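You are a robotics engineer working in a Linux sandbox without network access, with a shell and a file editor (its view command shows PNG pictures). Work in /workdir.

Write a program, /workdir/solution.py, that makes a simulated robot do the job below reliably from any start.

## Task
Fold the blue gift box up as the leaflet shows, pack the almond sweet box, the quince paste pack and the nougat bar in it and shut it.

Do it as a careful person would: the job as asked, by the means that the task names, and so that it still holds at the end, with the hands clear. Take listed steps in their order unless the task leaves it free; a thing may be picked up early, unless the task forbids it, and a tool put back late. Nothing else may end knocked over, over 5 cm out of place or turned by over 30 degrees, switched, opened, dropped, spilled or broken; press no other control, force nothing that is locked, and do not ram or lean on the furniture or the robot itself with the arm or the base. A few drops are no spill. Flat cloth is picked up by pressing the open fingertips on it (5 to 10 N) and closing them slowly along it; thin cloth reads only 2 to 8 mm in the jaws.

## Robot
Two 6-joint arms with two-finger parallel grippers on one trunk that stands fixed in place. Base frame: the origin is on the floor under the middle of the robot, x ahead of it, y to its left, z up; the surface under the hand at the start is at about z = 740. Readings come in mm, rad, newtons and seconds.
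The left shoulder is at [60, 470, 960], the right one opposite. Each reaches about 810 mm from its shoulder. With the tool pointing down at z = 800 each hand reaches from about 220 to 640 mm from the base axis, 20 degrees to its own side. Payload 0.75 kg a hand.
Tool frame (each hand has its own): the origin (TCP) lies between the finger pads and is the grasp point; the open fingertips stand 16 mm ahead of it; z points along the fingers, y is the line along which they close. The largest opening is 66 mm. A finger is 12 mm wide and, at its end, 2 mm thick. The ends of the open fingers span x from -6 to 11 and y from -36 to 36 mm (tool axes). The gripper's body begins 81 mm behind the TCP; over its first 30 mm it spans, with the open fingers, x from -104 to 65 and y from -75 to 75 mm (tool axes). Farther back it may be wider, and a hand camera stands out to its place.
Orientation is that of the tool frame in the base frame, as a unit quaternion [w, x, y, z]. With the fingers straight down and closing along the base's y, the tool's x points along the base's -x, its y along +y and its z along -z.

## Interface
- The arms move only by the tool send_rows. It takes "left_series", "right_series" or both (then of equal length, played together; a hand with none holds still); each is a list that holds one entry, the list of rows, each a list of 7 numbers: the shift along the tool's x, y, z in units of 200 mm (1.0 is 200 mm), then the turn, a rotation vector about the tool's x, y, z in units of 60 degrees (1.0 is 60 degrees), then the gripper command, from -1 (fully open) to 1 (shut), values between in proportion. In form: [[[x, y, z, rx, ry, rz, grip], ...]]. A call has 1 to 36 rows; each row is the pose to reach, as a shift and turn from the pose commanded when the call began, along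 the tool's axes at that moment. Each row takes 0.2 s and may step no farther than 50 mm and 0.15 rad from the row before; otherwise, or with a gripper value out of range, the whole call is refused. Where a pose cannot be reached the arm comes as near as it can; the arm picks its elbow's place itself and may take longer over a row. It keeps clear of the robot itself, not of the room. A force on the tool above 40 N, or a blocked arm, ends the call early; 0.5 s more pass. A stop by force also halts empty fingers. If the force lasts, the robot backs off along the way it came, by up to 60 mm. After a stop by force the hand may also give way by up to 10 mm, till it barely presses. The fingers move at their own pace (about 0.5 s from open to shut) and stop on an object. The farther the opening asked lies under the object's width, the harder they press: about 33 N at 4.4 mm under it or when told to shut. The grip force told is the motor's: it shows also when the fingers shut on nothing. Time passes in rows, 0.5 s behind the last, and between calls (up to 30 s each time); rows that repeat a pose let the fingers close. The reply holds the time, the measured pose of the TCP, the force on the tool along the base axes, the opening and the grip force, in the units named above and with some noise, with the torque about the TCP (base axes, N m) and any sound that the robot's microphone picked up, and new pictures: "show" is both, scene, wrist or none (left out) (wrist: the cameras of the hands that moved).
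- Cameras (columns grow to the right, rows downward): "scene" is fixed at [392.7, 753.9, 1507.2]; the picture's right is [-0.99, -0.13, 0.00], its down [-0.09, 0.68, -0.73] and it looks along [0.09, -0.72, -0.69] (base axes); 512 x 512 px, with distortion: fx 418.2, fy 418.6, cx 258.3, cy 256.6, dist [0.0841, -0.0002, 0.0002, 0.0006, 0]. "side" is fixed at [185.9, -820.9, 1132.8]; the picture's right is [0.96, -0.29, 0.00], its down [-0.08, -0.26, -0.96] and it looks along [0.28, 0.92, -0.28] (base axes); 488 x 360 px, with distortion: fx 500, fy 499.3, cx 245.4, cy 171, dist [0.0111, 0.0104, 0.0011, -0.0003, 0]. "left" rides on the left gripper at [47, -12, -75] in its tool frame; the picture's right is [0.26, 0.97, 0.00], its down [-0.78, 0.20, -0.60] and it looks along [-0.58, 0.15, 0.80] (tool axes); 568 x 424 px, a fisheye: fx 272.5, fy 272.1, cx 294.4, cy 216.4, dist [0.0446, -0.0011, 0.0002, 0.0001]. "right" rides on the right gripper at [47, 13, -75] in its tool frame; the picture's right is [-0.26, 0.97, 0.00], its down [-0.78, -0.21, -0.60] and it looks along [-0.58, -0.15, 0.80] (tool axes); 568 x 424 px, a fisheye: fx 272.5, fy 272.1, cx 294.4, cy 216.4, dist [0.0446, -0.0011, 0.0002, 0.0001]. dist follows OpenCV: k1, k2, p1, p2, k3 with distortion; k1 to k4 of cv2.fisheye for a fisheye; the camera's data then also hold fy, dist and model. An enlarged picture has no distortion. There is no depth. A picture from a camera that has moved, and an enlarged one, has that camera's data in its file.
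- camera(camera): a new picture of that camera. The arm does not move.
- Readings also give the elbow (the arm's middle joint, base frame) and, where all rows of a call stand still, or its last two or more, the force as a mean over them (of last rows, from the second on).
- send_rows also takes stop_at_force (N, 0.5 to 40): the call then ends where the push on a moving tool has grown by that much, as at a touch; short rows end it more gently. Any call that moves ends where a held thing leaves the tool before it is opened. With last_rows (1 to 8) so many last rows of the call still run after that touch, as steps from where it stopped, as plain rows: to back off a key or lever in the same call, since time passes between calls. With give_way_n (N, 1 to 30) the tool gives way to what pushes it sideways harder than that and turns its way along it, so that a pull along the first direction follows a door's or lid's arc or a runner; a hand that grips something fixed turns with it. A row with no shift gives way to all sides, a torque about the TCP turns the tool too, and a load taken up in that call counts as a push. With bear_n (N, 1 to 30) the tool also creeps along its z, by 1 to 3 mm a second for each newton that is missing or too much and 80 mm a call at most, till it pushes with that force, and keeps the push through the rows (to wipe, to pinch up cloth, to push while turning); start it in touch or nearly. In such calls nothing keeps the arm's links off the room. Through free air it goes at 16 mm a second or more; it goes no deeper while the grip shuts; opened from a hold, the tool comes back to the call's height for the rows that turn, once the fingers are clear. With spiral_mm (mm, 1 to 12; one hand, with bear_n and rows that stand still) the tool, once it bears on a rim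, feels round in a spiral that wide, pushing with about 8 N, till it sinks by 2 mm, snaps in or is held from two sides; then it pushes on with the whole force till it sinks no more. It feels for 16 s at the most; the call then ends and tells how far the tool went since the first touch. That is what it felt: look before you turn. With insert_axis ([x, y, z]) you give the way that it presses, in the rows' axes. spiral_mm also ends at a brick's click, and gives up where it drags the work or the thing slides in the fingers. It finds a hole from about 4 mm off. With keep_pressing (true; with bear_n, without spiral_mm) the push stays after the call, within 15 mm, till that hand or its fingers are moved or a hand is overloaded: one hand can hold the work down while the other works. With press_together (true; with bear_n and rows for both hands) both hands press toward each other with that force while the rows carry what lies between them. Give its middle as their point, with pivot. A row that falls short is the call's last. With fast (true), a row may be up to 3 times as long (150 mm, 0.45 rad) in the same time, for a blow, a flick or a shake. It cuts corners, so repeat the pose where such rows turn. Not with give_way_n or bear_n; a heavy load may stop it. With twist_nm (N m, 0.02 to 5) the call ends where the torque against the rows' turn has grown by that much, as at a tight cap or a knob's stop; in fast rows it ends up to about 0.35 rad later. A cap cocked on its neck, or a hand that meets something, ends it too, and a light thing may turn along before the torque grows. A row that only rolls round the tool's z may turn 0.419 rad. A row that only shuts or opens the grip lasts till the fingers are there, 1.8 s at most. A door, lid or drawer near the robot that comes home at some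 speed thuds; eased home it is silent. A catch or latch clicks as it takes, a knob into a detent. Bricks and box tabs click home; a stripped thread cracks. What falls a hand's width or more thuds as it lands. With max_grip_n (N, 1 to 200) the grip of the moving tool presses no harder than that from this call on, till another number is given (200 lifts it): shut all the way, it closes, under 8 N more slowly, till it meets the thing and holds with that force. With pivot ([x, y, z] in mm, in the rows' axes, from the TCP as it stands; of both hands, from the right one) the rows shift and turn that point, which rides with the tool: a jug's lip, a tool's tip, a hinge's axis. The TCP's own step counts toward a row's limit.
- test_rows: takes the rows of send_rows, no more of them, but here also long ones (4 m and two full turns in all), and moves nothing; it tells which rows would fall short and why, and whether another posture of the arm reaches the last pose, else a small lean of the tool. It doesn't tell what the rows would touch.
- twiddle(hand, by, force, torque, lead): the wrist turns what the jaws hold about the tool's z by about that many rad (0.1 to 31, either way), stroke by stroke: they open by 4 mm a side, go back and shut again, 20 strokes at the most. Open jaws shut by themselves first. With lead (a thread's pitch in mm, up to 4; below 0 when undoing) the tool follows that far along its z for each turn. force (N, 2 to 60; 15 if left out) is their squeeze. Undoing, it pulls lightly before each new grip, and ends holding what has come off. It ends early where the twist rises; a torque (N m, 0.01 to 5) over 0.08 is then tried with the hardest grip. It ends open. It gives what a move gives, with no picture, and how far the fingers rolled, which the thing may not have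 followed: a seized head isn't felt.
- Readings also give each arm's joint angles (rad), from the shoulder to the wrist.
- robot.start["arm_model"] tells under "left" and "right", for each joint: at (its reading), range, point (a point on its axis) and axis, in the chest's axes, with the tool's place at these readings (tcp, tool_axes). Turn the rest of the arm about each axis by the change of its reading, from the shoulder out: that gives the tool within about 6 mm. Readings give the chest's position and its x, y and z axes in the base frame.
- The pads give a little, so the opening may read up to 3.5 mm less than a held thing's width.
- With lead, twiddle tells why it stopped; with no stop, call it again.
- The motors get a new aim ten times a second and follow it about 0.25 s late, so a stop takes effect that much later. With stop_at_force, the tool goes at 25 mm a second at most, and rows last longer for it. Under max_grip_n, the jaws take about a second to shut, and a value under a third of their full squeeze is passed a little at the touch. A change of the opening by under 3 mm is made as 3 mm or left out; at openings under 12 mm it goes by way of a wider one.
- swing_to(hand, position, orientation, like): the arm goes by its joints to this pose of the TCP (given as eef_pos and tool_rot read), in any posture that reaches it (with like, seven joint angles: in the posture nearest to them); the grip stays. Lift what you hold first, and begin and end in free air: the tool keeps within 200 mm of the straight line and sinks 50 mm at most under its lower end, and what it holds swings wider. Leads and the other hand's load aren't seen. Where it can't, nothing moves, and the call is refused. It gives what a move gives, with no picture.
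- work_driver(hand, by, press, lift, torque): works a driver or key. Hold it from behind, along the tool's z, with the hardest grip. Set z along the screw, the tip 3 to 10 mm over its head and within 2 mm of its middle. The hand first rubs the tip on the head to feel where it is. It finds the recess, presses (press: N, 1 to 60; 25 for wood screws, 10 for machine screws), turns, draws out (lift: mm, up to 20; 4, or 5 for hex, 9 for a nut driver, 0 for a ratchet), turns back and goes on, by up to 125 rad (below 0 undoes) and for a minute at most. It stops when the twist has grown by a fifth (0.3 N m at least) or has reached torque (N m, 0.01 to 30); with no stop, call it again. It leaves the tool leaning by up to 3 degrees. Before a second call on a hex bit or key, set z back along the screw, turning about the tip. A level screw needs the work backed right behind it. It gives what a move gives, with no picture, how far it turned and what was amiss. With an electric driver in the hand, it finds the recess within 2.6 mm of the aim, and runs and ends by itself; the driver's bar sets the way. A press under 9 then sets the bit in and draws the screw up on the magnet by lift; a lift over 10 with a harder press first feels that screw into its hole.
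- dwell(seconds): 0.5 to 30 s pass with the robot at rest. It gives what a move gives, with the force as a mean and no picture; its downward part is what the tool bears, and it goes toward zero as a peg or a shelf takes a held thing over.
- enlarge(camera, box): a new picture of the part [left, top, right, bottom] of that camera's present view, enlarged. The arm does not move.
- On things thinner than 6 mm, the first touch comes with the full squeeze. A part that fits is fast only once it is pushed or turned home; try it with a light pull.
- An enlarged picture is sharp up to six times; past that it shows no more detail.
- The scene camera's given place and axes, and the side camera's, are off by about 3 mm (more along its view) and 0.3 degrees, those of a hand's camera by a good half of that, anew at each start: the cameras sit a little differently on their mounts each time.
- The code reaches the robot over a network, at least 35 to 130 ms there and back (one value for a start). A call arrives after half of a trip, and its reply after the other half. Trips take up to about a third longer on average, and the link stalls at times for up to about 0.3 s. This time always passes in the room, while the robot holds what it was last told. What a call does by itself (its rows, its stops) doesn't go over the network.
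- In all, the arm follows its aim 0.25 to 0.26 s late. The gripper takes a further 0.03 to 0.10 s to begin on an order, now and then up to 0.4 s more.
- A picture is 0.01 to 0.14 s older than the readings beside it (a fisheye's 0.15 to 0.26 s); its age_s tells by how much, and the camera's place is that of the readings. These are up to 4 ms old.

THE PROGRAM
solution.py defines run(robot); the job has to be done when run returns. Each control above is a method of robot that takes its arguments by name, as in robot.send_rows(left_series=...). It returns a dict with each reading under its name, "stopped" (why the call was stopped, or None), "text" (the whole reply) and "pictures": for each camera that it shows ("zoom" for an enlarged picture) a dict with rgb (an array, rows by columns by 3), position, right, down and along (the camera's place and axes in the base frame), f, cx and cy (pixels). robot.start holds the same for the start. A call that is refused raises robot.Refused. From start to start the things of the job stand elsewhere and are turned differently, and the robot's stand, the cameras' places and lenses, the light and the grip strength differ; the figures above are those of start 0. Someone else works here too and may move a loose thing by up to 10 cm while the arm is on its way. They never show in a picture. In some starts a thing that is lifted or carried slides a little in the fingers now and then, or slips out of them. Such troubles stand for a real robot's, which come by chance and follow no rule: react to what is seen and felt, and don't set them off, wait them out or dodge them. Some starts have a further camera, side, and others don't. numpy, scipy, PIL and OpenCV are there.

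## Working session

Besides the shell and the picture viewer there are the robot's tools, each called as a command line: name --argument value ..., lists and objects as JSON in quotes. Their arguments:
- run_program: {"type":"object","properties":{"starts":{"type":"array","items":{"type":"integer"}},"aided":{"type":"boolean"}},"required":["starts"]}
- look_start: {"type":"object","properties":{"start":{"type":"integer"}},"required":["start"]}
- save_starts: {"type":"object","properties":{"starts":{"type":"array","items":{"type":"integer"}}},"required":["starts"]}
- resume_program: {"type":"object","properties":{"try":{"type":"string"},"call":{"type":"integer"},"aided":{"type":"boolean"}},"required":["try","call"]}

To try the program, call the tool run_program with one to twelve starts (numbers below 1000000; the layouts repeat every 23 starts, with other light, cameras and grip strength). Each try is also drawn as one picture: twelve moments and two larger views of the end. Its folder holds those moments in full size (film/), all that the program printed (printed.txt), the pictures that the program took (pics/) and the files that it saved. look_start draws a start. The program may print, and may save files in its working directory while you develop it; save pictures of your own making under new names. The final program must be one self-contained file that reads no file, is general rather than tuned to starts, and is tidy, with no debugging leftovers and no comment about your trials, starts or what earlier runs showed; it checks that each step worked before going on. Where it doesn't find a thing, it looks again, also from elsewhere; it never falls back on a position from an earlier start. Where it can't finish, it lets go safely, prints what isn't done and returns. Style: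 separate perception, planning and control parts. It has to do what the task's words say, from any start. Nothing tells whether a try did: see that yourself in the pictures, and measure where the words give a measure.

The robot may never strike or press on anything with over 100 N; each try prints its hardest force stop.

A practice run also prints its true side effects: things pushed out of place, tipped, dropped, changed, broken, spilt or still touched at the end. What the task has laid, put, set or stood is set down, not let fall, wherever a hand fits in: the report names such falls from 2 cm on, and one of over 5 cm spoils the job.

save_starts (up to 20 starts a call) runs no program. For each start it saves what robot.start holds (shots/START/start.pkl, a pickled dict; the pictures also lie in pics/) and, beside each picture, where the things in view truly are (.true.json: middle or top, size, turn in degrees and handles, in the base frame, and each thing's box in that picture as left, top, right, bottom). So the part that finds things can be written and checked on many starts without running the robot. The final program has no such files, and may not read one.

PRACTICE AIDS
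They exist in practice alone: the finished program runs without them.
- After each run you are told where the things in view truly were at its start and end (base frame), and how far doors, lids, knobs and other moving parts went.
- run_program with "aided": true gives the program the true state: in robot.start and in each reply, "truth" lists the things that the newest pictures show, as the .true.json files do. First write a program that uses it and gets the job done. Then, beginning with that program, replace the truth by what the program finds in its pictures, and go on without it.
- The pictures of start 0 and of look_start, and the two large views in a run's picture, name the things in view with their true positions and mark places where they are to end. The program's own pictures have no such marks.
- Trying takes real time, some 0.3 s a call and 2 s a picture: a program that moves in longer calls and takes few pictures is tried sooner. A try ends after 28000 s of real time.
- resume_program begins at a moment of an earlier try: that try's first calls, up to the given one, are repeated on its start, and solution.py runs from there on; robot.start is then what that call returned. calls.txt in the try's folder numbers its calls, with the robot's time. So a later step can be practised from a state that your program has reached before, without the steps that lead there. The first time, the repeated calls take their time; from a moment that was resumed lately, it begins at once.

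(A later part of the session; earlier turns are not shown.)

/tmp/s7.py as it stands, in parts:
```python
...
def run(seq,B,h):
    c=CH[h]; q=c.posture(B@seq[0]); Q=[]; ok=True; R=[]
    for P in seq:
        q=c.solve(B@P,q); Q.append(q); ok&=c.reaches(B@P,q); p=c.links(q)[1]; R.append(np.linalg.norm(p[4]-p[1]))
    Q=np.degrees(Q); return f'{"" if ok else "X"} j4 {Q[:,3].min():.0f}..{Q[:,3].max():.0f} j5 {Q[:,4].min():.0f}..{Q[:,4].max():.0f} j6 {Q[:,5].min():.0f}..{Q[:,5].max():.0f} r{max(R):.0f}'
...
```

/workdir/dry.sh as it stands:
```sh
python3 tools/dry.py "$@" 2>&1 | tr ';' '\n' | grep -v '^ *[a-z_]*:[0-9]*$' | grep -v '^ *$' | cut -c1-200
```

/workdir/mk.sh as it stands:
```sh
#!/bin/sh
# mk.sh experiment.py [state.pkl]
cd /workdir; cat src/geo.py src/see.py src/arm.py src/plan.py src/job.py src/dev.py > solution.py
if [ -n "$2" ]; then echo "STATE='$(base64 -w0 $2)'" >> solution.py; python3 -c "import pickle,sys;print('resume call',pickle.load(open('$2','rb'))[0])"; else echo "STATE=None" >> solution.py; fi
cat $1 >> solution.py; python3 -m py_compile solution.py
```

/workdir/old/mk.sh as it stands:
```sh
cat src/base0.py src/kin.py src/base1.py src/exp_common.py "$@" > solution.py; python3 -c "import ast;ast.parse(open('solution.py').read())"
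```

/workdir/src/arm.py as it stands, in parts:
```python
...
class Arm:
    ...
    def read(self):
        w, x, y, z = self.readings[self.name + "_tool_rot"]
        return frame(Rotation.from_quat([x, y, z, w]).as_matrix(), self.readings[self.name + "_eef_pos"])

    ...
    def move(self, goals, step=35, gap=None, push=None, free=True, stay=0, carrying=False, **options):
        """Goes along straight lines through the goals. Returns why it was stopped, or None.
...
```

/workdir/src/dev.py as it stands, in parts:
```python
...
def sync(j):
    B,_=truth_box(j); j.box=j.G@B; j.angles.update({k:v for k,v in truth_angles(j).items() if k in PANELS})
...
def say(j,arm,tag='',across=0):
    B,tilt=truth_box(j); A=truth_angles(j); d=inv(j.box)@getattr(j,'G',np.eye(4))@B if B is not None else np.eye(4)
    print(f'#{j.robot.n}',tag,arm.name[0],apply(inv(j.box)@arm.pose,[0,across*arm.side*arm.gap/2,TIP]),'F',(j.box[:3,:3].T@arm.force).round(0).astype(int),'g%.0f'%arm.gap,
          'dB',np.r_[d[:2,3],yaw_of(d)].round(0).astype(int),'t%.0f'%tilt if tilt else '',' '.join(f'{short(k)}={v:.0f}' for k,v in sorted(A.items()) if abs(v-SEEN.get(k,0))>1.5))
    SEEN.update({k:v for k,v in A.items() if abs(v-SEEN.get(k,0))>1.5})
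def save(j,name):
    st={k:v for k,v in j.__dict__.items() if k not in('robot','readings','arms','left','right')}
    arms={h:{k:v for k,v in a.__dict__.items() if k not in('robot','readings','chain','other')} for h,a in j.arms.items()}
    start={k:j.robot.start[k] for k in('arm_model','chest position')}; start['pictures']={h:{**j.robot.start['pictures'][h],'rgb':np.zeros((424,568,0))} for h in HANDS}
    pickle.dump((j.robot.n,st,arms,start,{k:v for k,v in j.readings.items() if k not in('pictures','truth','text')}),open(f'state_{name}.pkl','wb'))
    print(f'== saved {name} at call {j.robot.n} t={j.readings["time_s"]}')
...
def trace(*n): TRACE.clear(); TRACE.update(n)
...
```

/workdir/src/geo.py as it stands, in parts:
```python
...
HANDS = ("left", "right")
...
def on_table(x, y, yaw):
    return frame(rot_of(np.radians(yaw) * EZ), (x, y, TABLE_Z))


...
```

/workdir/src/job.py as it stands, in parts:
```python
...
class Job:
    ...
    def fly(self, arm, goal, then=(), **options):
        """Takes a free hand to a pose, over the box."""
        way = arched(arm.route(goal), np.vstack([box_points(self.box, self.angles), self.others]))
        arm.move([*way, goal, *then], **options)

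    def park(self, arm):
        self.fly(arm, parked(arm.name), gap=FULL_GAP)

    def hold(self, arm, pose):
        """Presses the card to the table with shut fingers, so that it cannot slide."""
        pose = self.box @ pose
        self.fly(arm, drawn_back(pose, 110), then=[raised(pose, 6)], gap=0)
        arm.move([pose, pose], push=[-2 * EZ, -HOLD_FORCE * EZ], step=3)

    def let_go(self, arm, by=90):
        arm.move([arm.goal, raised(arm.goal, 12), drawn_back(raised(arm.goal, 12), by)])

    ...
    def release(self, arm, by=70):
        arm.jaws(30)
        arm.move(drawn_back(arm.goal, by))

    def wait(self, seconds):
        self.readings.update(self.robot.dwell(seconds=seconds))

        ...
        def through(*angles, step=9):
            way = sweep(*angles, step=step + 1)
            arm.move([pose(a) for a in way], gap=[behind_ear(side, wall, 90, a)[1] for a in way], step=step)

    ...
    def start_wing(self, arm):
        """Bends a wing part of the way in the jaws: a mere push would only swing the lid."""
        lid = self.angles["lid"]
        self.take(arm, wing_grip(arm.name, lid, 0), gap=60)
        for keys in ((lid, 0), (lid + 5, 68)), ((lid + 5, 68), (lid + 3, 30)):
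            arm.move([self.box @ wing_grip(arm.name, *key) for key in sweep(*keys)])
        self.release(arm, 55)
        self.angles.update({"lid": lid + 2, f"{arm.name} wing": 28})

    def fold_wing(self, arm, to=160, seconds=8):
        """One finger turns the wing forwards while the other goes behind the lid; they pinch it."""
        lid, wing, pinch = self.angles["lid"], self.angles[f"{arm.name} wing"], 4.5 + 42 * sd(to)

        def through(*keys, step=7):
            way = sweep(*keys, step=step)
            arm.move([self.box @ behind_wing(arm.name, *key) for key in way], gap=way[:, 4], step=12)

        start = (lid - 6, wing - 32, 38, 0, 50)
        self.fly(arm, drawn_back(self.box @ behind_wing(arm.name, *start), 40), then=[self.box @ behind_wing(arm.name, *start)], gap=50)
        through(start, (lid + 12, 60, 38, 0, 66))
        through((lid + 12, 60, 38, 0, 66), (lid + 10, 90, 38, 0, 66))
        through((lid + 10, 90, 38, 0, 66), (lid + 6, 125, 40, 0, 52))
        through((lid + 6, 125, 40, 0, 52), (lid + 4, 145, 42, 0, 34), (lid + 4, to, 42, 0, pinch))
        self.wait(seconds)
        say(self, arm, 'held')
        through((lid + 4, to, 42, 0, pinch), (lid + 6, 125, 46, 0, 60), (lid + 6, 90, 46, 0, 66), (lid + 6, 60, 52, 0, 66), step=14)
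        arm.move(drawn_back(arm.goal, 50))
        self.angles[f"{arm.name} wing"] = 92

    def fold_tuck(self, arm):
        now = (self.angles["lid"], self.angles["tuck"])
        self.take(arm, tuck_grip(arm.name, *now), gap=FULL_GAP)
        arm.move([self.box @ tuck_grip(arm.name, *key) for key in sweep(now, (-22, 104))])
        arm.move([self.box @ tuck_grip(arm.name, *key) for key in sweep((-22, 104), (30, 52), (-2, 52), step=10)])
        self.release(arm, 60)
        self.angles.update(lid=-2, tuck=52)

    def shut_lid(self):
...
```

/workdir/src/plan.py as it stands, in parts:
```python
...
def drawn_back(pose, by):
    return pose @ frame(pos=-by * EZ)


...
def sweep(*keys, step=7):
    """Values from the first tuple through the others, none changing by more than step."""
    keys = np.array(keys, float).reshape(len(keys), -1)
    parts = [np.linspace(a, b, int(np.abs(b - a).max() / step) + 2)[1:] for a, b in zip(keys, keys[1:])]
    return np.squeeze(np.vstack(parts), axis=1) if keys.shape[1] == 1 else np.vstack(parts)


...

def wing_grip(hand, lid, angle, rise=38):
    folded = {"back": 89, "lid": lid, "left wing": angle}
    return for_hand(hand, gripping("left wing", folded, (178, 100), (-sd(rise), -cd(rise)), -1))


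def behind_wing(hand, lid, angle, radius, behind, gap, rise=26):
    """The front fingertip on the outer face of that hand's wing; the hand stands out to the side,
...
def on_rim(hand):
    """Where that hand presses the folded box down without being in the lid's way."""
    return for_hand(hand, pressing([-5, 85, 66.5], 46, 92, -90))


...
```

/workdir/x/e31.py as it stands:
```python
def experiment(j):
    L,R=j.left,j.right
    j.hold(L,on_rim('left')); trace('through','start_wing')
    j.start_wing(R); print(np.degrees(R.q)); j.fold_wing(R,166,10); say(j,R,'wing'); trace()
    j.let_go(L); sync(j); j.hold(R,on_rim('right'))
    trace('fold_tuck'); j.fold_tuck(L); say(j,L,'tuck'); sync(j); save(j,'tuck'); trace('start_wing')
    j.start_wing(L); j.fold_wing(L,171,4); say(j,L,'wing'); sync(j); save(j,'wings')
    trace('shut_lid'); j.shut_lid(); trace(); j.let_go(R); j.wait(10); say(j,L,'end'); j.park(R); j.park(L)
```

```bash
cd /workdir; cat tools/dry.py; cat /tmp/s7.py; ls tools runs | head -80; nproc
```

```text
"""kinematic dry run of solution.py (dev only): reach, limits, table/platform/hand clearance"""
import pickle,sys,os,base64,inspect
exec(open('/workdir/tools/srch.py').read())
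from scipy.spatial import cKDTree
ns={'__name__':'sol'}; exec(compile(open('/workdir/solution.py').read(),'solution.py','exec'),ns)
class Mock:
    class Refused(Exception): pass
    def __init__(s):
        s.start=dict(ST); s.t=0; s.n=0
        if ns.get('STATE'):
            _,st,arms,start,rd=pickle.loads(base64.b64decode(ns['STATE'])); s.start.update(rd); s.start.update({k:v for k,v in start.items() if k!='pictures'}); s.off={h:arms[h]['offset'] for h in HANDS}
        else: s.off={h:np.zeros(6) for h in HANDS}
        s.ch={h:Chain(s.start['arm_model'][h],np.array(s.start['chest position'])) for h in HANDS}
        s.q={h:np.array(s.start[h+'_joint angles'])[[0,1,3,4,5,6]] for h in HANDS}; s.cmd={h:s.ch[h].pose(s.q[h]) for h in HANDS}; s.gap={h:66 for h in HANDS}
        s.start.pop('truth',None); s.key=None; s.board=float(os.environ.get('BOARD',10))
    def out(s):
        o={'time_s':s.t,'stopped':None,'text':'','pictures':ST['pictures']}
        for h in HANDS:
            P=s.ch[h].pose(s.q[h]); o[h+'_eef_pos']=P[:3,3]; o[h+'_tool_rot']=np.roll(Rotation.from_matrix(P[:3,:3]).as_quat(),1)
            o[h+'_joint angles']=np.insert(s.q[h],2,0); o[h+'_finger_gap']=s.gap[h]; o[h+'_wrist_force']=[0,0,0]; o[h+'_grasp_force']=0
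        return o
    def body(s,h):
        P,pts,_=s.ch[h].links(s.q[h]+s.off[h]); G={k:apply(P,v[::3]) for k,v in parts(s.gap[h],h).items()}
        G['fore']=np.array([pts[2]*a+pts[4]*(1-a) for a in np.linspace(0,1,15)]); return G
    def send_rows(s,**kw):
        s.n+=1; bad={}
        def flag(k,v):
            bad[k]=min(bad.get(k,1e9),v)
        for h in HANDS:
            if h+'_series' not in kw: continue
            rows=kw[h+'_series'][0]; assert len(rows)<=36; base=s.cmd[h]; o=s.body('left' if h=='right' else 'right'); tr={k:cKDTree(v) for k,v in o.items()}
            for r in rows:
                P=base@frame(rot_of(np.array(r[3:6])*np.pi/3),np.array(r[:3])*200); q=s.ch[h].solve(P,s.q[h]); s.gap[h]=(1-r[6])*33
                if not s.ch[h].reaches(P,q): flag(h+' UNREACH q%s'%np.degrees(q).round(-1).astype(int),0)
                if np.abs(q-s.q[h]).max()>.45: flag(h+' jump J5=%d'%np.degrees(q[4]).round(-1),-np.degrees(np.abs(q-s.q[h]).max()))
                s.q[h]=q; s.cmd[h]=P; s.t+=.2
                for k,X in s.body(h).items():
                    rr=32 if k=='fore' else 0
                    if k[:2] not in('f+','f-') and X[:,2].min()-rr<752: flag(f'{h} {k}/table',X[:,2].min()-rr-740)
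                    d=np.hypot(np.maximum(X[:,0]-PLAT[0],0),np.maximum(X[:,2]-PLAT[1],0)).min()-rr
                    if d<25: flag(f'{h} {k}/plat',d)
                    j=ns['JOB']
                    if k[:2] not in('f+','f-'):
                        key=str(j.angles)
                        if s.key!=key: s.key,s.tree=key,cloud([j.angles]) if any(abs(a)>3 for a in j.angles.values()) else None
                        if s.tree is not None:
                            d,i=s.tree.query(apply(inv(j.box),X)); i=i[d.argmin()]; d=d.min()-rr
                            if d<10: flag(f'{h} {k}/{CLOUDN[i]}',d)
                    d=np.hypot(np.maximum(X[:,1]-s.board,0),np.maximum(X[:,2]-772,0)).min()
                    if d<8: flag(f'{h} {k}/board',d)
                    for k2,t in tr.items():
                        d=t.query(X)[0].min()-rr-(32 if k2=='fore' else 0)
                        if d<25: flag(f'{h} {k}/other {k2}',d)
        s.t+=.5
        if bad: print('   DRY',[f.function+':%d'%(f.lineno-f.frame.f_code.co_firstlineno) for f in inspect.stack(0) if f.function not in('send_rows','send','move','g','run','<module>','shift','travel')][:2],' | '.join(f'{k} {v:.0f}' for k,v in list(bad.items())[:5]))
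        return s.out()
    def __getattr__(s,k): return lambda **kw: s.out()
os.makedirs('/tmp/dry',exist_ok=True); os.chdir('/tmp/dry')
ns['STIFFNESS']=ns['STIFFNESS']*(1 if '-k' in sys.argv else 1e6)
ns['sync']=lambda j,**k:None
if '-v' not in sys.argv: ns['say']=lambda j,arm,tag='',*a,**k:print(tag,end='; ')
m=Mock(); ns['run'](m); print('\ntime',m.t)
exec(open('/workdir/tools/srch.py').read())
PLAT=(170,890)
base={'front':90,'back':89,**{f'{s} {n}':90 for s in HANDS for n in('outer','rim','inner','front ear','back ear')}}
def run(seq,B,h):
    c=CH[h]; q=c.posture(B@seq[0]); Q=[]; ok=True; R=[]
    for P in seq:
        q=c.solve(B@P,q); Q.append(q); ok&=c.reaches(B@P,q); p=c.links(q)[1]; R.append(np.linalg.norm(p[4]-p[1]))
    Q=np.degrees(Q); return f'{"" if ok else "X"} j4 {Q[:,3].min():.0f}..{Q[:,3].max():.0f} j5 {Q[:,4].min():.0f}..{Q[:,4].max():.0f} j6 {Q[:,5].min():.0f}..{Q[:,5].max():.0f} r{max(R):.0f}'
if __name__=='__main__':
 for b in((360,100,0),(390,100,0),(370,110,-12)):
  B=on_table(*b); print(b)
  for h in HANDS:
    for flip in(1,-1):
      for sl in(35,55): print('  grip',h,flip,sl,'hous z %.0f'%apply(tuck_grip(h,-3,0,sl,flip),[-100,0,-112])[2],run([tuck_grip(h,l,t,sl,flip) for l,t in((-28,11),(-3,0))],B,h),'| fold',run([tuck_grip(h,*k,sl,flip) for k in sweep((-3,0),(-25,40),(-25,100))],B,h))
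    for rise in(25,45): 
      S=[behind_wing(h,-3,*k) for k in sweep((-15,42,-8,rise,50),(60,42,5,rise,40),(165,42,30,rise,20))]
      print('  wing',h,rise,'hous z %.0f'%apply(S[0],[-100,0,-112])[2],run(S,B,h))
runs:
003_start0
004_start0
005_start0
006_start0
007_start0
008_start0
009_start0
010_start0
011_start0
012_start0
013_start0
014_start0
014_start18
015_start0
015_start18
016_start0
016_start7
017_start0
018_start0
019_start0
020_start0
021_start0
022_start0
023_start0
024_start0
025_start0
026_start0
027_start0
028_start0
029_start0
030_start0
031_start0
032_start0
033_start0
034_start0
035_start0
036_start0
037_start0
038_start0
039_start0
040_start0
041_start0
042_start0
043_start0
044_start0
045_start0
046_start0
047_start0
048_start0
049_start0
050_start0
051_start0
052_start0
053_start0
054_start0
055_start0

tools:
calib0.py
calib1.py
cam.py
dry.py
lay2.py
layouts.py
lib.py
mont.py
replay_cal.py
srch.py
2
```

```bash
cd /workdir; cp /tmp/s7.py tools/s7.py; cat tools/srch.py | head -60; cat > /tmp/s8.py <<'E'
exec(open('/workdir/tools/s7.py').read().split("if __name__")[0])
for b in((348,108,-3),(360,100,-15),(360,100,10)):
  B=on_table(*b); print(b)
  for h in HANDS:
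    for l0,l1,a,rise in((0,5,68,38),(0,-25,68,38),(-25,-20,68,38),(0,-25,55,38),(0,-25,68,25),(0,-25,68,50),(0,-15,60,50),(0,-15,60,60)):
      print('  ',h,l0,l1,a,rise,run([wing_grip(h,l,w,rise) for l,w in sweep((l0,0),(l1,0),(l1,a))],B,h))
E
python3 /tmp/s8.py
```

```text
exec(open('/workdir/tools/lib.py').read())
from scipy.spatial import cKDTree
import itertools
def _fill(o,d=5):
    g=np.stack(np.meshgrid(np.arange(o[:,0].min(),o[:,0].max()+1,d),np.arange(o[:,1].min(),o[:,1].max()+1,d)),-1).reshape(-1,2)
    e=np.array([p for p,_ in edge_points(o,4)]+list(o)); P=np.vstack([g[poly_d(o,g)==0],e]); return np.c_[P,np.full(len(P),1.5)]
FILL={n:_fill(p[3]) for n,p in PANELS.items()}
def cloud(states,skip=()):
    out=[]; global CLOUDN; CLOUDN=[]
    for a in states:
        F=fold(a); N=[n for n in PANELS if np.abs(F[n]-np.eye(4)).max()>1e-6 and n not in skip]
        out+=[apply(F[n],FILL[n]) for n in N]; CLOUDN+=sum([[short(n)]*len(FILL[n]) for n in N],[])
    return cKDTree(np.vstack(out))
_PC={}
def body(hand,gap):
    if (hand,gap) not in _PC:
        p=parts(gap,hand); p={k:v[::2] for k,v in p.items()}; _PC[hand,gap]=(np.vstack(list(p.values())),np.concatenate([[k]*len(v) for k,v in p.items()]))
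    return _PC[hand,gap]
def hands_tree(L): return cKDTree(np.vstack([apply(P,body(h,g)[0]) for h,P,g in L]))
def score(hand,P,gap,B,tree=None,others=None,tipfree=0,reach=590):
    """returns dict of clearances"""
    W=B@P; q=CH[hand].posture(W)
    if not CH[hand].reaches(W,q): return None
    pts=CH[hand].links(q)[1]; X0,names=body(hand,gap); X=apply(P,X0); o={}
    if np.linalg.norm(pts[4]-pts[1])>reach: return None
    fore=np.array([pts[2]*s+pts[4]*(1-s) for s in np.linspace(0,1,10)])
    nf=X0[:,2]<-60; o['table']=X[nf,2].min()
    Xw=apply(B,X); f=lambda Y:np.hypot(np.maximum(Y[:,0]-PLAT[0],0),np.maximum(Y[:,2]-PLAT[1],0)).min()
    o['plat']=min(f(Xw),f(fore)-32)-15
    m=X0[:,2]<16-tipfree+1e-6
    if tree is not None:
        d=tree.query(X[m])[0]-1.5; o['box:'+names[m][d.argmin()]]=d.min()
    if others is not None: o['other']=others.query(X)[0].min()-15
    o['jl']=np.degrees(min((q-CH[hand].range[:,0]).min(),(CH[hand].range[:,1]-q).min()))*2
    o['j5']=np.degrees(abs(q[4]))*2-20
    return o
def best(cands,n=6):
    R=[(min(o.values()),k,o) for k,o in cands if o]; R.sort(key=lambda r:-r[0])
    for s,k,o in R[:n]: print(round(s),k,{a:int(b) for a,b in o.items()})
def lean_pose(spot,lean,az,roll):
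    """lean from vertical toward azimuth az (box frame); tool x toward azimuth roll"""
    z=-np.array([sd(lean)*cd(az),sd(lean)*sd(az),cd(lean)]); x=np.array([cd(roll),sd(roll),0])
    return touching(spot,z,np.cross(z,x))
(348, 108, -3)
   left 0 5 68 38 X j4 72..228 j5 25..53 j6 -209..-132 r361
   left 0 -25 68 38  j4 4..64 j5 22..76 j6 -116..13 r456
   left -25 -20 68 38  j4 -8..66 j5 14..72 j6 -101..25 r441
   left 0 -25 55 38  j4 39..64 j5 24..76 j6 -116..-33 r456
   left 0 -25 68 25  j4 71..118 j5 -5..77 j6 -130..-87 r434
   left 0 -25 68 50  j4 9..50 j5 40..77 j6 -102..8 r478
   left 0 -15 60 50  j4 13..50 j5 26..67 j6 -103..-4 r444
   left 0 -15 60 60  j4 10..37 j5 41..69 j6 -89..-3 r462
   right 0 5 68 38 X j4 78..282 j5 8..43 j6 -251..-109 r461
   right 0 -25 68 38  j4 -17..71 j5 26..58 j6 -94..54 r515
   right -25 -20 68 38  j4 -26..67 j5 20..54 j6 -80..62 r503
   right 0 -25 55 38  j4 -2..71 j5 26..58 j6 -94..31 r515
   right 0 -25 68 25  j4 -44..98 j5 5..56 j6 -119..81 r484
   right 0 -25 68 50  j4 -3..50 j5 46..67 j6 -70..41 r548
   right 0 -15 60 50  j4 -11..48 j5 34..56 j6 -70..40 r522
   right 0 -15 60 60  j4 -1..35 j5 51..65 j6 -55..31 r550
(360, 100, -15)
   left 0 5 68 38 X j4 61..193 j5 23..64 j6 -190..-127 r431
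   left 0 -25 68 38  j4 18..56 j5 28..88 j6 -112..-12 r528
   left -25 -20 68 38  j4 19..56 j5 20..84 j6 -96..-14 r513
   left 0 -25 55 38  j4 40..56 j5 35..88 j6 -112..-44 r528
   left 0 -25 68 25  j4 52..77 j5 9..87 j6 -122..-45 r510
   left 0 -25 68 50  j4 13..44 j5 47..91 j6 -102..-7 r545
   left 0 -15 60 50  j4 22..44 j5 33..79 j6 -103..-25 r511
   left 0 -15 60 60  j4 14..33 j5 47..81 j6 -94..-17 r523
   right 0 5 68 38 X j4 98..290 j5 9..55 j6 -250..-119 r480
   right 0 -25 68 38  j4 -25..84 j5 17..46 j6 -99..72 r505
   right -25 -20 68 38  j4 -33..79 j5 12..45 j6 -86..79 r498
   right 0 -25 55 38  j4 -18..84 j5 17..46 j6 -99..56 r472
   right 0 -25 68 25 X j4 105..311 j5 6..47 j6 -265..-108 r482
   right 0 -25 68 50  j4 -8..56 j5 33..56 j6 -63..56 r530
   right 0 -15 60 50  j4 -19..52 j5 27..44 j6 -63..58 r499
   right 0 -15 60 60  j4 -6..36 j5 42..55 j6 -47..47 r525
(360, 100, 10)
   left 0 5 68 38 X j4 86..256 j5 25..42 j6 -221..-135 r315
   left 0 -25 68 38  j4 -17..76 j5 16..65 j6 -119..48 r402
   left -25 -20 68 38  j4 -35..77 j5 10..61 j6 -103..66 r388
   left 0 -25 55 38  j4 22..76 j5 16..65 j6 -119..-3 r402
   left 0 -25 68 25 X j4 83..286 j5 6..68 j6 -253..-111 r376
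   left 0 -25 68 50  j4 1..56 j5 35..66 j6 -98..28 r430
   left 0 -15 60 50  j4 -6..57 j5 22..56 j6 -99..27 r399
   left 0 -15 60 60  j4 3..40 j5 37..59 j6 -81..17 r422
   right 0 5 68 38 X j4 64..269 j5 7..48 j6 -250..-104 r502
   right 0 -25 68 38  j4 -5..59 j5 37..79 j6 -89..29 r588
   right -25 -20 68 38  j4 -12..57 j5 29..73 j6 -72..35 r575
   right 0 -25 55 38  j4 15..59 j5 37..79 j6 -89..1 r588
   right 0 -25 68 25  j4 -26..78 j5 14..72 j6 -106..50 r562
   right 0 -25 68 50 X j4 3..165 j5 59..148 j6 -74..1822 r606
   right 0 -15 60 50  j4 1..43 j5 43..77 j6 -75..15 r585
   right 0 -15 60 60 X j4 30..287 j5 -163..145 j6 -64..595 r606
```

```bash
cd /workdir; python3 - <<'E'
import re
s=open('src/plan.py').read()
s=s.replace("def wing_grip(hand, lid, angle, rise=38):","def wing_grip(hand, lid, angle, rise=48):")
open('src/plan.py','w').write(s)
s=open('src/job.py').read()
s=s.replace("""        for keys in ((lid, 0), (lid + 5, 68)), ((lid + 5, 68), (lid + 3, 30)):
            arm.move([self.box @ wing_grip(arm.name, *key) for key in sweep(*keys)])
        self.release(arm, 55)
        self.angles.update({"lid": lid + 2, f"{arm.name} wing": 28})""",
"""        for keys in ((lid, 0), (-18, 15), (-18, 68)), ((-18, 68), (max(lid, -18), 30)):
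            arm.move([self.box @ wing_grip(arm.name, *key) for key in sweep(*keys)])
        self.release(arm, 55)
        self.angles.update({"lid": max(lid, -18), f"{arm.name} wing": 28})""")
open('src/job.py','w').write(s)
E
sh mk.sh x/e31.py runs/055_start0/state_moved.pkl; BOARD=-20 sh dry.sh
```

```text
resume call 277
 [ 45.9  24.5  88.6  28.7  39.5 -28.4]
    DRY ['through:2', 'fold_wing:13'] right rail/RW 2 | right cam/RW 9
 held
 wing
 tuck
 == saved tuck at call 308 t=74.4000000000004
   DRY ['start_wing:5', 'experiment:6'] left rail/tuck 9
    DRY ['through:2', 'fold_wing:13'] left rail/LW 4 | left cam/LW 8
held
 wing
 == saved wings at call 325 t=109.40000000000079
    DRY ['shut_lid:9', 'experiment:7'] left rail/tuck 6
    DRY ['shut_lid:9', 'experiment:7'] left rail/tuck 0
    DRY ['shut_lid:9', 'experiment:7'] left rail/tuck 9
    DRY ['shut_lid:12', 'experiment:7'] left hous/other rail 19
 end
time 142.00000000000028
```

resume_program --try "055_start0" --call 277 --aided true

```text
start 0: the program ran to its end; ended at 902 s after 64 calls; force stops 1, the hardest at 44 N; side effects: none; picture: runs/056_start0/film.png
truly, at the start (base frame, mm): blue gift box middle [377.0, 130.0, 741.0], turned -90.0 degrees; almond sweet box middle [588.0, -241.0, 761.0], turned -126.0 degrees; blue gift box inside top [381.0, 130.0, 743.0], turned -90.0 degrees; quince paste pack middle [520.0, -186.0, 761.0], turned -135.0 degrees; nougat bar middle [457.0, -137.0, 762.0], turned -125.0 degrees; blue gift box front wall middle [289.0, 129.0, 741.0], turned to 0.0 degrees (shut 90.0, open 0.0); blue gift box left front ear middle [289.0, 239.0, 741.0], turned to -0.0 degrees (shut 90.0, open 0.0); blue gift box left outer wall middle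 [376.0, 250.0, 741.0], turned to -0.0 degrees (shut 90.0, open 0.0); blue gift box right front ear middle [291.0, 19.0, 741.0], turned to -0.0 degrees (shut 90.0, open 0.0); blue gift box back wall middle [465.0, 131.0, 741.0], turned to -0.0 degrees (shut 90.0, open 0.0); blue gift box right outer wall middle [378.0, 10.0, 741.0], turned to -0.0 degrees (shut 90.0, open 0.0); blue gift box left wall top middle [375.0, 285.0, 741.0], turned to 0.0 degrees (shut 90.0, open 0.0); blue gift box left back ear middle [462.0, 241.0, 741.0], turned to 0.0 degrees (shut 90.0, open 0.0); blue gift box right wall top middle [378.0, -25.0, 741.0], turned to 0.0 degrees (shut 90.0, open 0.0); blue gift box right back ear middle [464.0, 21.0, 741.0], turned to 0.0 degrees (shut 90.0, open 0.0); blue gift box left inner wall middle [375.0, 319.0, 741.0], turned to 0.0 degrees (shut 90.0, open 0.0)
truly, at the end (base frame, mm): blue gift box middle [358.0, 113.0, 742.0], turned -89.0 degrees; almond sweet box middle [588.0, -241.0, 761.0], turned -126.0 degrees; blue gift box inside top [362.0, 113.0, 743.0], turned -89.0 degrees; quince paste pack middle [520.0, -186.0, 761.0], turned -135.0 degrees; nougat bar middle [457.0, -137.0, 762.0], turned -125.0 degrees; blue gift box left lid wing middle [362.0, 191.0, 835.0], turned to 88.4 degrees (shut 90.0, open 0.0); blue gift box left wall top middle [357.0, 198.0, 804.0], turned to 93.8 degrees (shut 90.0, open 0.0); blue gift box tuck flap middle [321.0, 113.0, 890.0], turned to 58.2 degrees (shut 90.0, open 0.0); blue gift box left front ear middle [325.0, 198.0, 772.0], turned to 89.5 degrees (shut 90.0, open 0.0); blue gift box left outer wall middle [357.0, 202.0, 773.0], turned to 89.6 degrees (shut 90.0, open 0.0); blue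 gift box left inner wall middle [357.0, 195.0, 773.0], turned to 85.5 degrees (shut 90.0, open 0.0); blue gift box left back ear middle [388.0, 199.0, 772.0], turned to 89.5 degrees (shut 90.0, open 0.0); blue gift box lid middle [382.0, 113.0, 849.0], turned to 36.6 degrees (shut 90.0, open 0.0); blue gift box front wall middle [301.0, 112.0, 773.0], turned to 89.4 degrees (shut 90.0, open 0.0); blue gift box back wall middle [414.0, 114.0, 773.0], turned to 90.0 degrees (shut 90.0, open 0.0); sweets board middle [524.0, -190.0, 746.0], turned -129.0 degrees
truly, parts that move: blue gift box front wall turns from 90 (shut) to 0 (open) degrees: 0 at the start, 0 to 90.6 on the way, 89.4 at the end; blue gift box left front ear turns from 90 (shut) to 0 (open) degrees: -0 at the start, -0 to 89.5 on the way, 89.5 at the end; blue gift box left outer wall turns from 90 (shut) to 0 (open) degrees: -0 at the start, -0 to 89.7 on the way, 89.6 at the end; blue gift box right front ear turns from 90 (shut) to 0 (open) degrees: -0 at the start, -0 to -0 on the way, -0 at the end; blue gift box back wall turns from 90 (shut) to 0 (open) degrees: -0 at the start, -0 to 90.8 on the way, 90 at the end; blue gift box right outer wall turns from 90 (shut) to 0 (open) degrees: -0 at the start, -0 to 90.4 on the way, 89.6 at the end; blue gift box left wall top turns from 90 (shut) to 0 (open) degrees: 0 at the start, 0 to 95.1 on the way, 93.8 at the end; blue gift box left back ear turns from 90 (shut) to 0 (open) degrees: 0 at the start, 0 to 89.5 on the way, 89.5 at the end
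#285 start_wing:5 r [ 57.6 -84.4 130.9] F [-5 -9  3] g2 dB [1 3 0]  front=90 LBE=90 LFE=90 LI=85 LO=90 LR=95 lid=-19 RR=93 RW=67 tuck=11
#286 start_wing:5 r [ 68.2 -95.  128. ] F [-4 -6  5] g2 dB [1 4 0]  back=90 RW=30
[ 46.1  26.5  87.7  28.6  39.2 -28.6]
#290 through:2 r [  73.2 -101.3  131. ] F [ 7  3 -4] g66 dB [1 4 0] t1 RW=59
#291 through:2 r [ 60.1 -75.4 134.3] F [-6 -5  2] g66 dB [1 4 0] t1 lid=-26 RW=37
#292 through:2 r [ 63.7 -54.7 132.3] F [-5 -6  2] g52 dB [1 4 0] t1 
#293 through:2 r [ 75.  -37.8 132.1] F [-6 -7  2] g15 dB [1 4 0] t1 lid=-21 RW=24
#294 held r [ 74.9 -36.4 132.5] F [-3 -5  2] g15 dB [1 4 0] t1 
#295 through:2 r [  60.6 -101.4  134.3] F [ 6  6 -3] g64 dB [1 4 0] t1 lid=-25 RW=27
#296 wing r [  66.3 -148.8  156.2] F [ 5  4 -4] g64 dB [1 4 0] t1 
#305 fold_tuck:3 l [ 77.7  36.7 170.1] F [0 0 3] g2 dB [ 0 -1  1]  lid=-23 RI=86 RO=90 tuck=102
#306 fold_tuck:4 l [ 47.4  35.9 189. ] F [-4  0  2] g2 dB [ 0 -1  1]  lid=-4 RR=95 RW=20 tuck=52
#308 tuck l [ 23.8  87.3 207.1] F [ 5 -1 -4] g30 dB [ 0 -1  1]  
== saved tuck at call 308 t=802.1
#313 start_wing:5 l [ 59.   85.5 128.9] F [-3  2 -1] g2 dB [0 0 0]  LW=67 lid=-18 tuck=51
#314 start_wing:5 l [ 51.7  95.1 126.1] F [-1  1  4] g2 dB [0 0 0]  LW=29 lid=-3
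#322 held l [ 55.5  33.  132.9] F [0 0 0] g14 dB [0 0 0]  LW=166
#324 wing l [ 43.9 147.  153.9] F [ 4  0 -4] g64 dB [0 0 0]  LW=84
== saved wings at call 324 t=844.2
#326 shut_lid:9 l [ 40.4  -1.8 189.7] F [ 6 -5  1] g44 dB [0 0 0]  lid=9
#327 shut_lid:9 l [ 10.7  -2.  168.9] F [ 6 -4  2] g44 dB [0 0 0]  lid=20 RW=10 tuck=68
#328 shut_lid:9 l [-10.2  -2.3 145.4] F [ 6 -2  8] g44 dB [0 0 0]  lid=30 RW=-6 tuck=86
#329 shut_lid:9 l [-26.9  -4.1 112.4] F [ 2 -4  1] g44 dB [0 0 0]  LW=88 lid=51 RW=-46 tuck=94
#330 shut_lid:9 l [-27.   -4.3 104.5] F [ 0 -4  1] g41 dB [0 0 0]  lid=54 RW=-50 tuck=104
#331 shut_lid:9 l [-29.6  -4.4  95.9] F [-2  0 10] g42 dB [0 0 0]  lid=60 RW=-56
#332 shut_lid:9 l [-29.9  -4.8  94.4] F [-5  3 19] g43 dB [0 0 0]  
#333 shut_lid:12 l [-32.6  -5.8  89.6] F [-3  6 19] g62 dB [0 0 0]  back=85 front=85 lid=67 tuck=92
   stop 334 row 3 (left hand): the force on the tool passed its limit at 44 
#335 shut_lid:12 l [-33.1  -8.4  91.5] F [ 1 -3  2] g63 dB [ 2 -5 -2]  back=90 front=89 lid=62 tuck=84
#337 shut_lid:14 l [-34.3  -6.2 139.2] F [ 0  0 -2] g60 dB [ 2 -6 -2]  lid=44 RI=84 RW=-34 tuck=65
#339 end l [-33.7  -7.3 142.6] F [ 0 -1 -2] g60 dB [ 7 -1  3]  lid=43 RW=-22
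```

```bash
cd /workdir; python3 - <<'E'
s=open('src/job.py').read()
a=s.index("        start = (lid - 6, wing - 32, 38, 0, 50)"); b=s.index("        self.wait(seconds)\n        say")
s=s[:a]+"""        start = (lid - 6, wing - 32, 36, 0, 50)
        self.fly(arm, drawn_back(self.box @ behind_wing(arm.name, *start), 40), then=[self.box @ behind_wing(arm.name, *start)], gap=50)
        through(start, (lid + 2, 60, 34, 0, 66))
        through((lid + 2, 60, 34, 0, 66), (lid, 90, 33, 0, 66))
        through((lid, 90, 33, 0, 66), (lid, 125, 38, 0, 50))
        through((lid, 125, 38, 0, 50), (lid + 2, 145, 42, 0, 34), (lid + 4, to, 42, 0, pinch))
"""+s[b:]
s=s.replace("through((lid + 4, to, 42, 0, pinch), (lid + 6, 125, 46, 0, 60), (lid + 6, 90, 46, 0, 66), (lid + 6, 60, 52, 0, 66), step=14)","through((lid + 4, to, 42, 0, pinch), (lid + 4, 125, 44, 0, 60), (lid + 2, 90, 44, 0, 66), (lid + 2, 60, 52, 0, 66), step=14)")
open('src/job.py','w').write(s)
E
cat > x/e32.py <<'E'
def experiment(j):
    L,R=j.left,j.right
    j.hold(L,on_rim('left')); trace('through')
    j.start_wing(R); j.fold_wing(R,171,10); say(j,R,'wing'); trace()
    j.let_go(L); sync(j); j.hold(R,on_rim('right'))
    j.fold_tuck(L); say(j,L,'tuck'); sync(j); save(j,'tuck')
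    j.start_wing(L); j.fold_wing(L,171,10); say(j,L,'wing'); sync(j); save(j,'wings')
    trace('shut_lid'); j.shut_lid(); trace(); j.let_go(R); j.wait(10); say(j,L,'end'); j.park(R); j.park(L); j.wait(30); say(j,L,'end')
E
sh mk.sh x/e32.py runs/055_start0/state_moved.pkl; BOARD=-20 sh dry.sh
```

```text
resume call 277
    DRY ['through:2', 'fold_wing:13'] right rail/RW 2 | right cam/RW 8
 held
 wing
 tuck
 == saved tuck at call 308 t=74.4000000000004
   DRY ['start_wing:5', 'experiment:6'] left rail/tuck 9
   DRY ['through:2', 'fold_wing:13'] left rail/LW 4 | left cam/LW 8
held
 wing
 == saved wings at call 325 t=109.40000000000079
    DRY ['shut_lid:9', 'experiment:7'] left rail/tuck 6
    DRY ['shut_lid:9', 'experiment:7'] left rail/tuck 0
    DRY ['shut_lid:9', 'experiment:7'] left rail/tuck 9
    DRY ['shut_lid:12', 'experiment:7'] left hous/other rail 19
 end
 end
time 141.80000000000027
```

resume_program --try "055_start0" --call 277 --aided true

```text
start 0: the program ran to its end; ended at 940 s after 67 calls; force stops 1, the hardest at 42 N; side effects: none; picture: runs/057_start0/film.png
truly, at the start (base frame, mm): blue gift box middle [377.0, 130.0, 741.0], turned -90.0 degrees; almond sweet box middle [588.0, -241.0, 761.0], turned -126.0 degrees; blue gift box inside top [381.0, 130.0, 743.0], turned -90.0 degrees; quince paste pack middle [520.0, -186.0, 761.0], turned -135.0 degrees; nougat bar middle [457.0, -137.0, 762.0], turned -125.0 degrees; blue gift box front wall middle [289.0, 129.0, 741.0], turned to 0.0 degrees (shut 90.0, open 0.0); blue gift box left front ear middle [289.0, 239.0, 741.0], turned to -0.0 degrees (shut 90.0, open 0.0); blue gift box left outer wall middle [376.0, 250.0, 741.0], turned to -0.0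 degrees (shut 90.0, open 0.0); blue gift box right front ear middle [291.0, 19.0, 741.0], turned to -0.0 degrees (shut 90.0, open 0.0); blue gift box back wall middle [465.0, 131.0, 741.0], turned to -0.0 degrees (shut 90.0, open 0.0); blue gift box right outer wall middle [378.0, 10.0, 741.0], turned to -0.0 degrees (shut 90.0, open 0.0); blue gift box left wall top middle [375.0, 285.0, 741.0], turned to 0.0 degrees (shut 90.0, open 0.0); blue gift box left back ear middle [462.0, 241.0, 741.0], turned to 0.0 degrees (shut 90.0, open 0.0); blue gift box right wall top middle [378.0, -25.0, 741.0], turned to 0.0 degrees (shut 90.0, open 0.0); blue gift box right back ear middle [464.0, 21.0, 741.0], turned to 0.0 degrees (shut 90.0, open 0.0); blue gift box left inner wall middle [375.0, 319.0, 741.0], turned to 0.0 degrees (shut 90.0, open 0.0)
truly, at the end (base frame, mm): blue gift box middle [345.0, 109.0, 742.0], turned -87.0 degrees; almond sweet box middle [588.0, -241.0, 761.0], turned -126.0 degrees; blue gift box inside top [349.0, 110.0, 743.0], turned -87.0 degrees; quince paste pack middle [520.0, -186.0, 761.0], turned -135.0 degrees; nougat bar middle [457.0, -137.0, 762.0], turned -125.0 degrees; blue gift box left lid wing middle [356.0, 210.0, 844.0], turned to -3.8 degrees (shut 90.0, open 0.0); blue gift box left wall top middle [340.0, 194.0, 804.0], turned to 95.0 degrees (shut 90.0, open 0.0); blue gift box left outer wall middle [340.0, 198.0, 773.0], turned to 89.6 degrees (shut 90.0, open 0.0); blue gift box tuck flap middle [295.0, 106.0, 873.0], turned to 60.6 degrees (shut 90.0, open 0.0); blue gift box left inner wall middle [340.0, 191.0, 773.0], turned to 84.4 degrees (shut 90.0, open 0.0); blue gift box left back ear middle [371.0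, 196.0, 771.0], turned to 89.5 degrees (shut 90.0, open 0.0); blue gift box lid middle [361.0, 110.0, 843.0], turned to 45.1 degrees (shut 90.0, open 0.0); blue gift box front wall middle [289.0, 106.0, 773.0], turned to 89.4 degrees (shut 90.0, open 0.0); blue gift box back wall middle [401.0, 113.0, 773.0], turned to 90.9 degrees (shut 90.0, open 0.0); blue gift box right lid wing middle [349.0, 36.0, 826.0], turned to 98.1 degrees (shut 90.0, open 0.0); sweets board middle [524.0, -190.0, 746.0], turned -129.0 degrees
truly, parts that move: blue gift box front wall turns from 90 (shut) to 0 (open) degrees: 0 at the start, 0 to 90.2 on the way, 89.4 at the end; blue gift box left front ear turns from 90 (shut) to 0 (open) degrees: -0 at the start, -0 to 90 on the way, 89.5 at the end; blue gift box left outer wall turns from 90 (shut) to 0 (open) degrees: -0 at the start, -0 to 90.3 on the way, 89.6 at the end; blue gift box right front ear turns from 90 (shut) to 0 (open) degrees: -0 at the start, -0 to 90 on the way, 89.5 at the end; blue gift box back wall turns from 90 (shut) to 0 (open) degrees: -0 at the start, -0 to 91.2 on the way, 90.9 at the end; blue gift box right outer wall turns from 90 (shut) to 0 (open) degrees: -0 at the start, -0 to 90.3 on the way, 89.6 at the end; blue gift box left wall top turns from 90 (shut) to 0 (open) degrees: 0 at the start, 0 to 95.2 on the way, 95 at the end; blue gift box left back ear turns from 90 (shut) to 0 (open) degrees: 0 at the start, 0 to 89.8 on the way, 89.5 at the end
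#290 through:2 r [ 89.  -98.6 128.4] F [ 7  3 -4] g66 dB [1 4 0] t1 back=90 front=90 LBE=90 LFE=90 LI=85 LO=90 LR=95 lid=-22 RR=93 RW=53
#291 through:2 r [ 83.7 -82.2 127.2] F [-4 -8  2] g66 dB [1 4 0] t2 lid=-20 RBE=90 RW=72
#292 through:2 r [ 70.2 -52.8 132.7] F [-6 -8  2] g50 dB [1 4 0] t2 lid=-31 RW=113 tuck=11
#293 through:2 r [ 77.2 -36.  132.6] F [-2 -6  3] g8 dB [1 4 0] t2 lid=-20 RW=172
#294 held r [ 76.6 -34.9 132.7] F [-1 -4  1] g12 dB [1 4 1] t2 RW=167
#295 through:2 r [ 60.8 -99.4 134.1] F [ 6  6 -4] g64 dB [1 4 1] t1 RW=98
#296 wing r [  72.5 -147.8  155.8] F [ 5  4 -2] g64 dB [1 4 1] t1 lid=-26
#307 tuck l [ 23.6  88.5 207.9] F [ 3 -2 -2] g30 dB [ 0 -1  0]  lid=-3 RFE=90 RI=86 RO=90 RR=95 tuck=52
== saved tuck at call 307 t=800.6
#322 held l [ 55.1  32.3 135.7] F [-2  2  1] g11 dB [0 0 1]  LW=31 lid=18
#324 wing l [ 48.6 146.7 153. ] F [ 2  0 -4] g66 dB [-7  0  5]  lid=4
== saved wings at call 324 t=849.2
#326 shut_lid:9 l [ 40.2  -2.2 188.4] F [ 6 -4  1] g44 dB [0 0 0]  lid=9 tuck=50
#327 shut_lid:9 l [  8.1  -2.2 167.6] F [ 6 -4  1] g44 dB [0 0 0]  lid=24 tuck=59
#328 shut_lid:9 l [-12.8  -3.1 140.8] F [2 1 9] g44 dB [0 0 0]  LW=25 lid=32 RW=100 tuck=87
#329 shut_lid:9 l [-20.4  -4.7 120.8] F [ 2 -4  4] g44 dB [0 0 0]  LW=12 lid=42 RW=104 tuck=100
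#330 shut_lid:9 l [-29.2  -4.6 103. ] F [-2 -1  6] g42 dB [0 0 0]  lid=55 RW=110
#331 shut_lid:9 l [-30.5  -4.8  95.8] F [-3  0  9] g42 dB [ 0  0 -1]  lid=59 RW=112 tuck=104
   stop 332 row 1 (left hand): the held thing left the tool; the commanded p
#334 shut_lid:9 l [-30.6  -6.6  94.8] F [-3  3 16] g43 dB [ 1 -2 -1]  LW=-3 RW=106
#335 shut_lid:12 l [-45.4  -4.8  79. ] F [0 2 2] g61 dB [ 0 -2 -1]  lid=72 RW=122 tuck=67
   stop 336 row 5 (left hand): the force on the tool passed its limit at 42 
#337 shut_lid:12 l [-46.   -5.2  78.3] F [0 1 1] g60 dB [ 1 -2 -1]  lid=74 RW=130 tuck=61
#339 shut_lid:14 l [-47.1  -5.1 127.8] F [-1  0 -4] g60 dB [ 1 -2 -1]  
#341 end l [-46.4  -6.1 130.9] F [ 1 -1 -2] g60 dB [ 3 -1  1]  lid=46 RW=98
#344 end l [-28.2 289.6 284. ] F [ 1 -1  1] g66 dB [ 2 -1  1]
```

```bash
cd /workdir; ls runs/057_start0 runs/057_start0/film; tail -25 runs/057_start0/calls.txt | cut -c1-150
```

```text
runs/057_start0:
calls.txt
film
film.png
printed.txt
solution.py
state_tuck.pkl
state_wings.pkl

runs/057_start0/film:
00_710s.png
01_749s.png
02_749s.png
03_788s.png
04_788s.png
05_831s.png
06_831s.png
07_883s.png
08_883s.png
09_940s.png
10_940s.png
11_940s.png
320 833.0 s send_rows
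321 835.0 s send_rows
322 845.6 s dwell
323 848.2 s send_rows
324 849.2 s send_rows
325 853.7 s send_rows
326 855.1 s send_rows
327 856.7 s send_rows
328 858.7 s send_rows
329 860.5 s send_rows
330 861.7 s send_rows
331 862.7 s send_rows
332 863.9 s send_rows
333 865.7 s send_rows
334 866.7 s send_rows
335 868.8 s send_rows
336 870.7 s send_rows
337 872.5 s send_rows
338 883.1 s dwell
339 884.1 s send_rows
340 886.7 s send_rows
341 897.3 s dwell
342 903.6 s send_rows
343 909.0 s send_rows
344 939.6 s dwell
```

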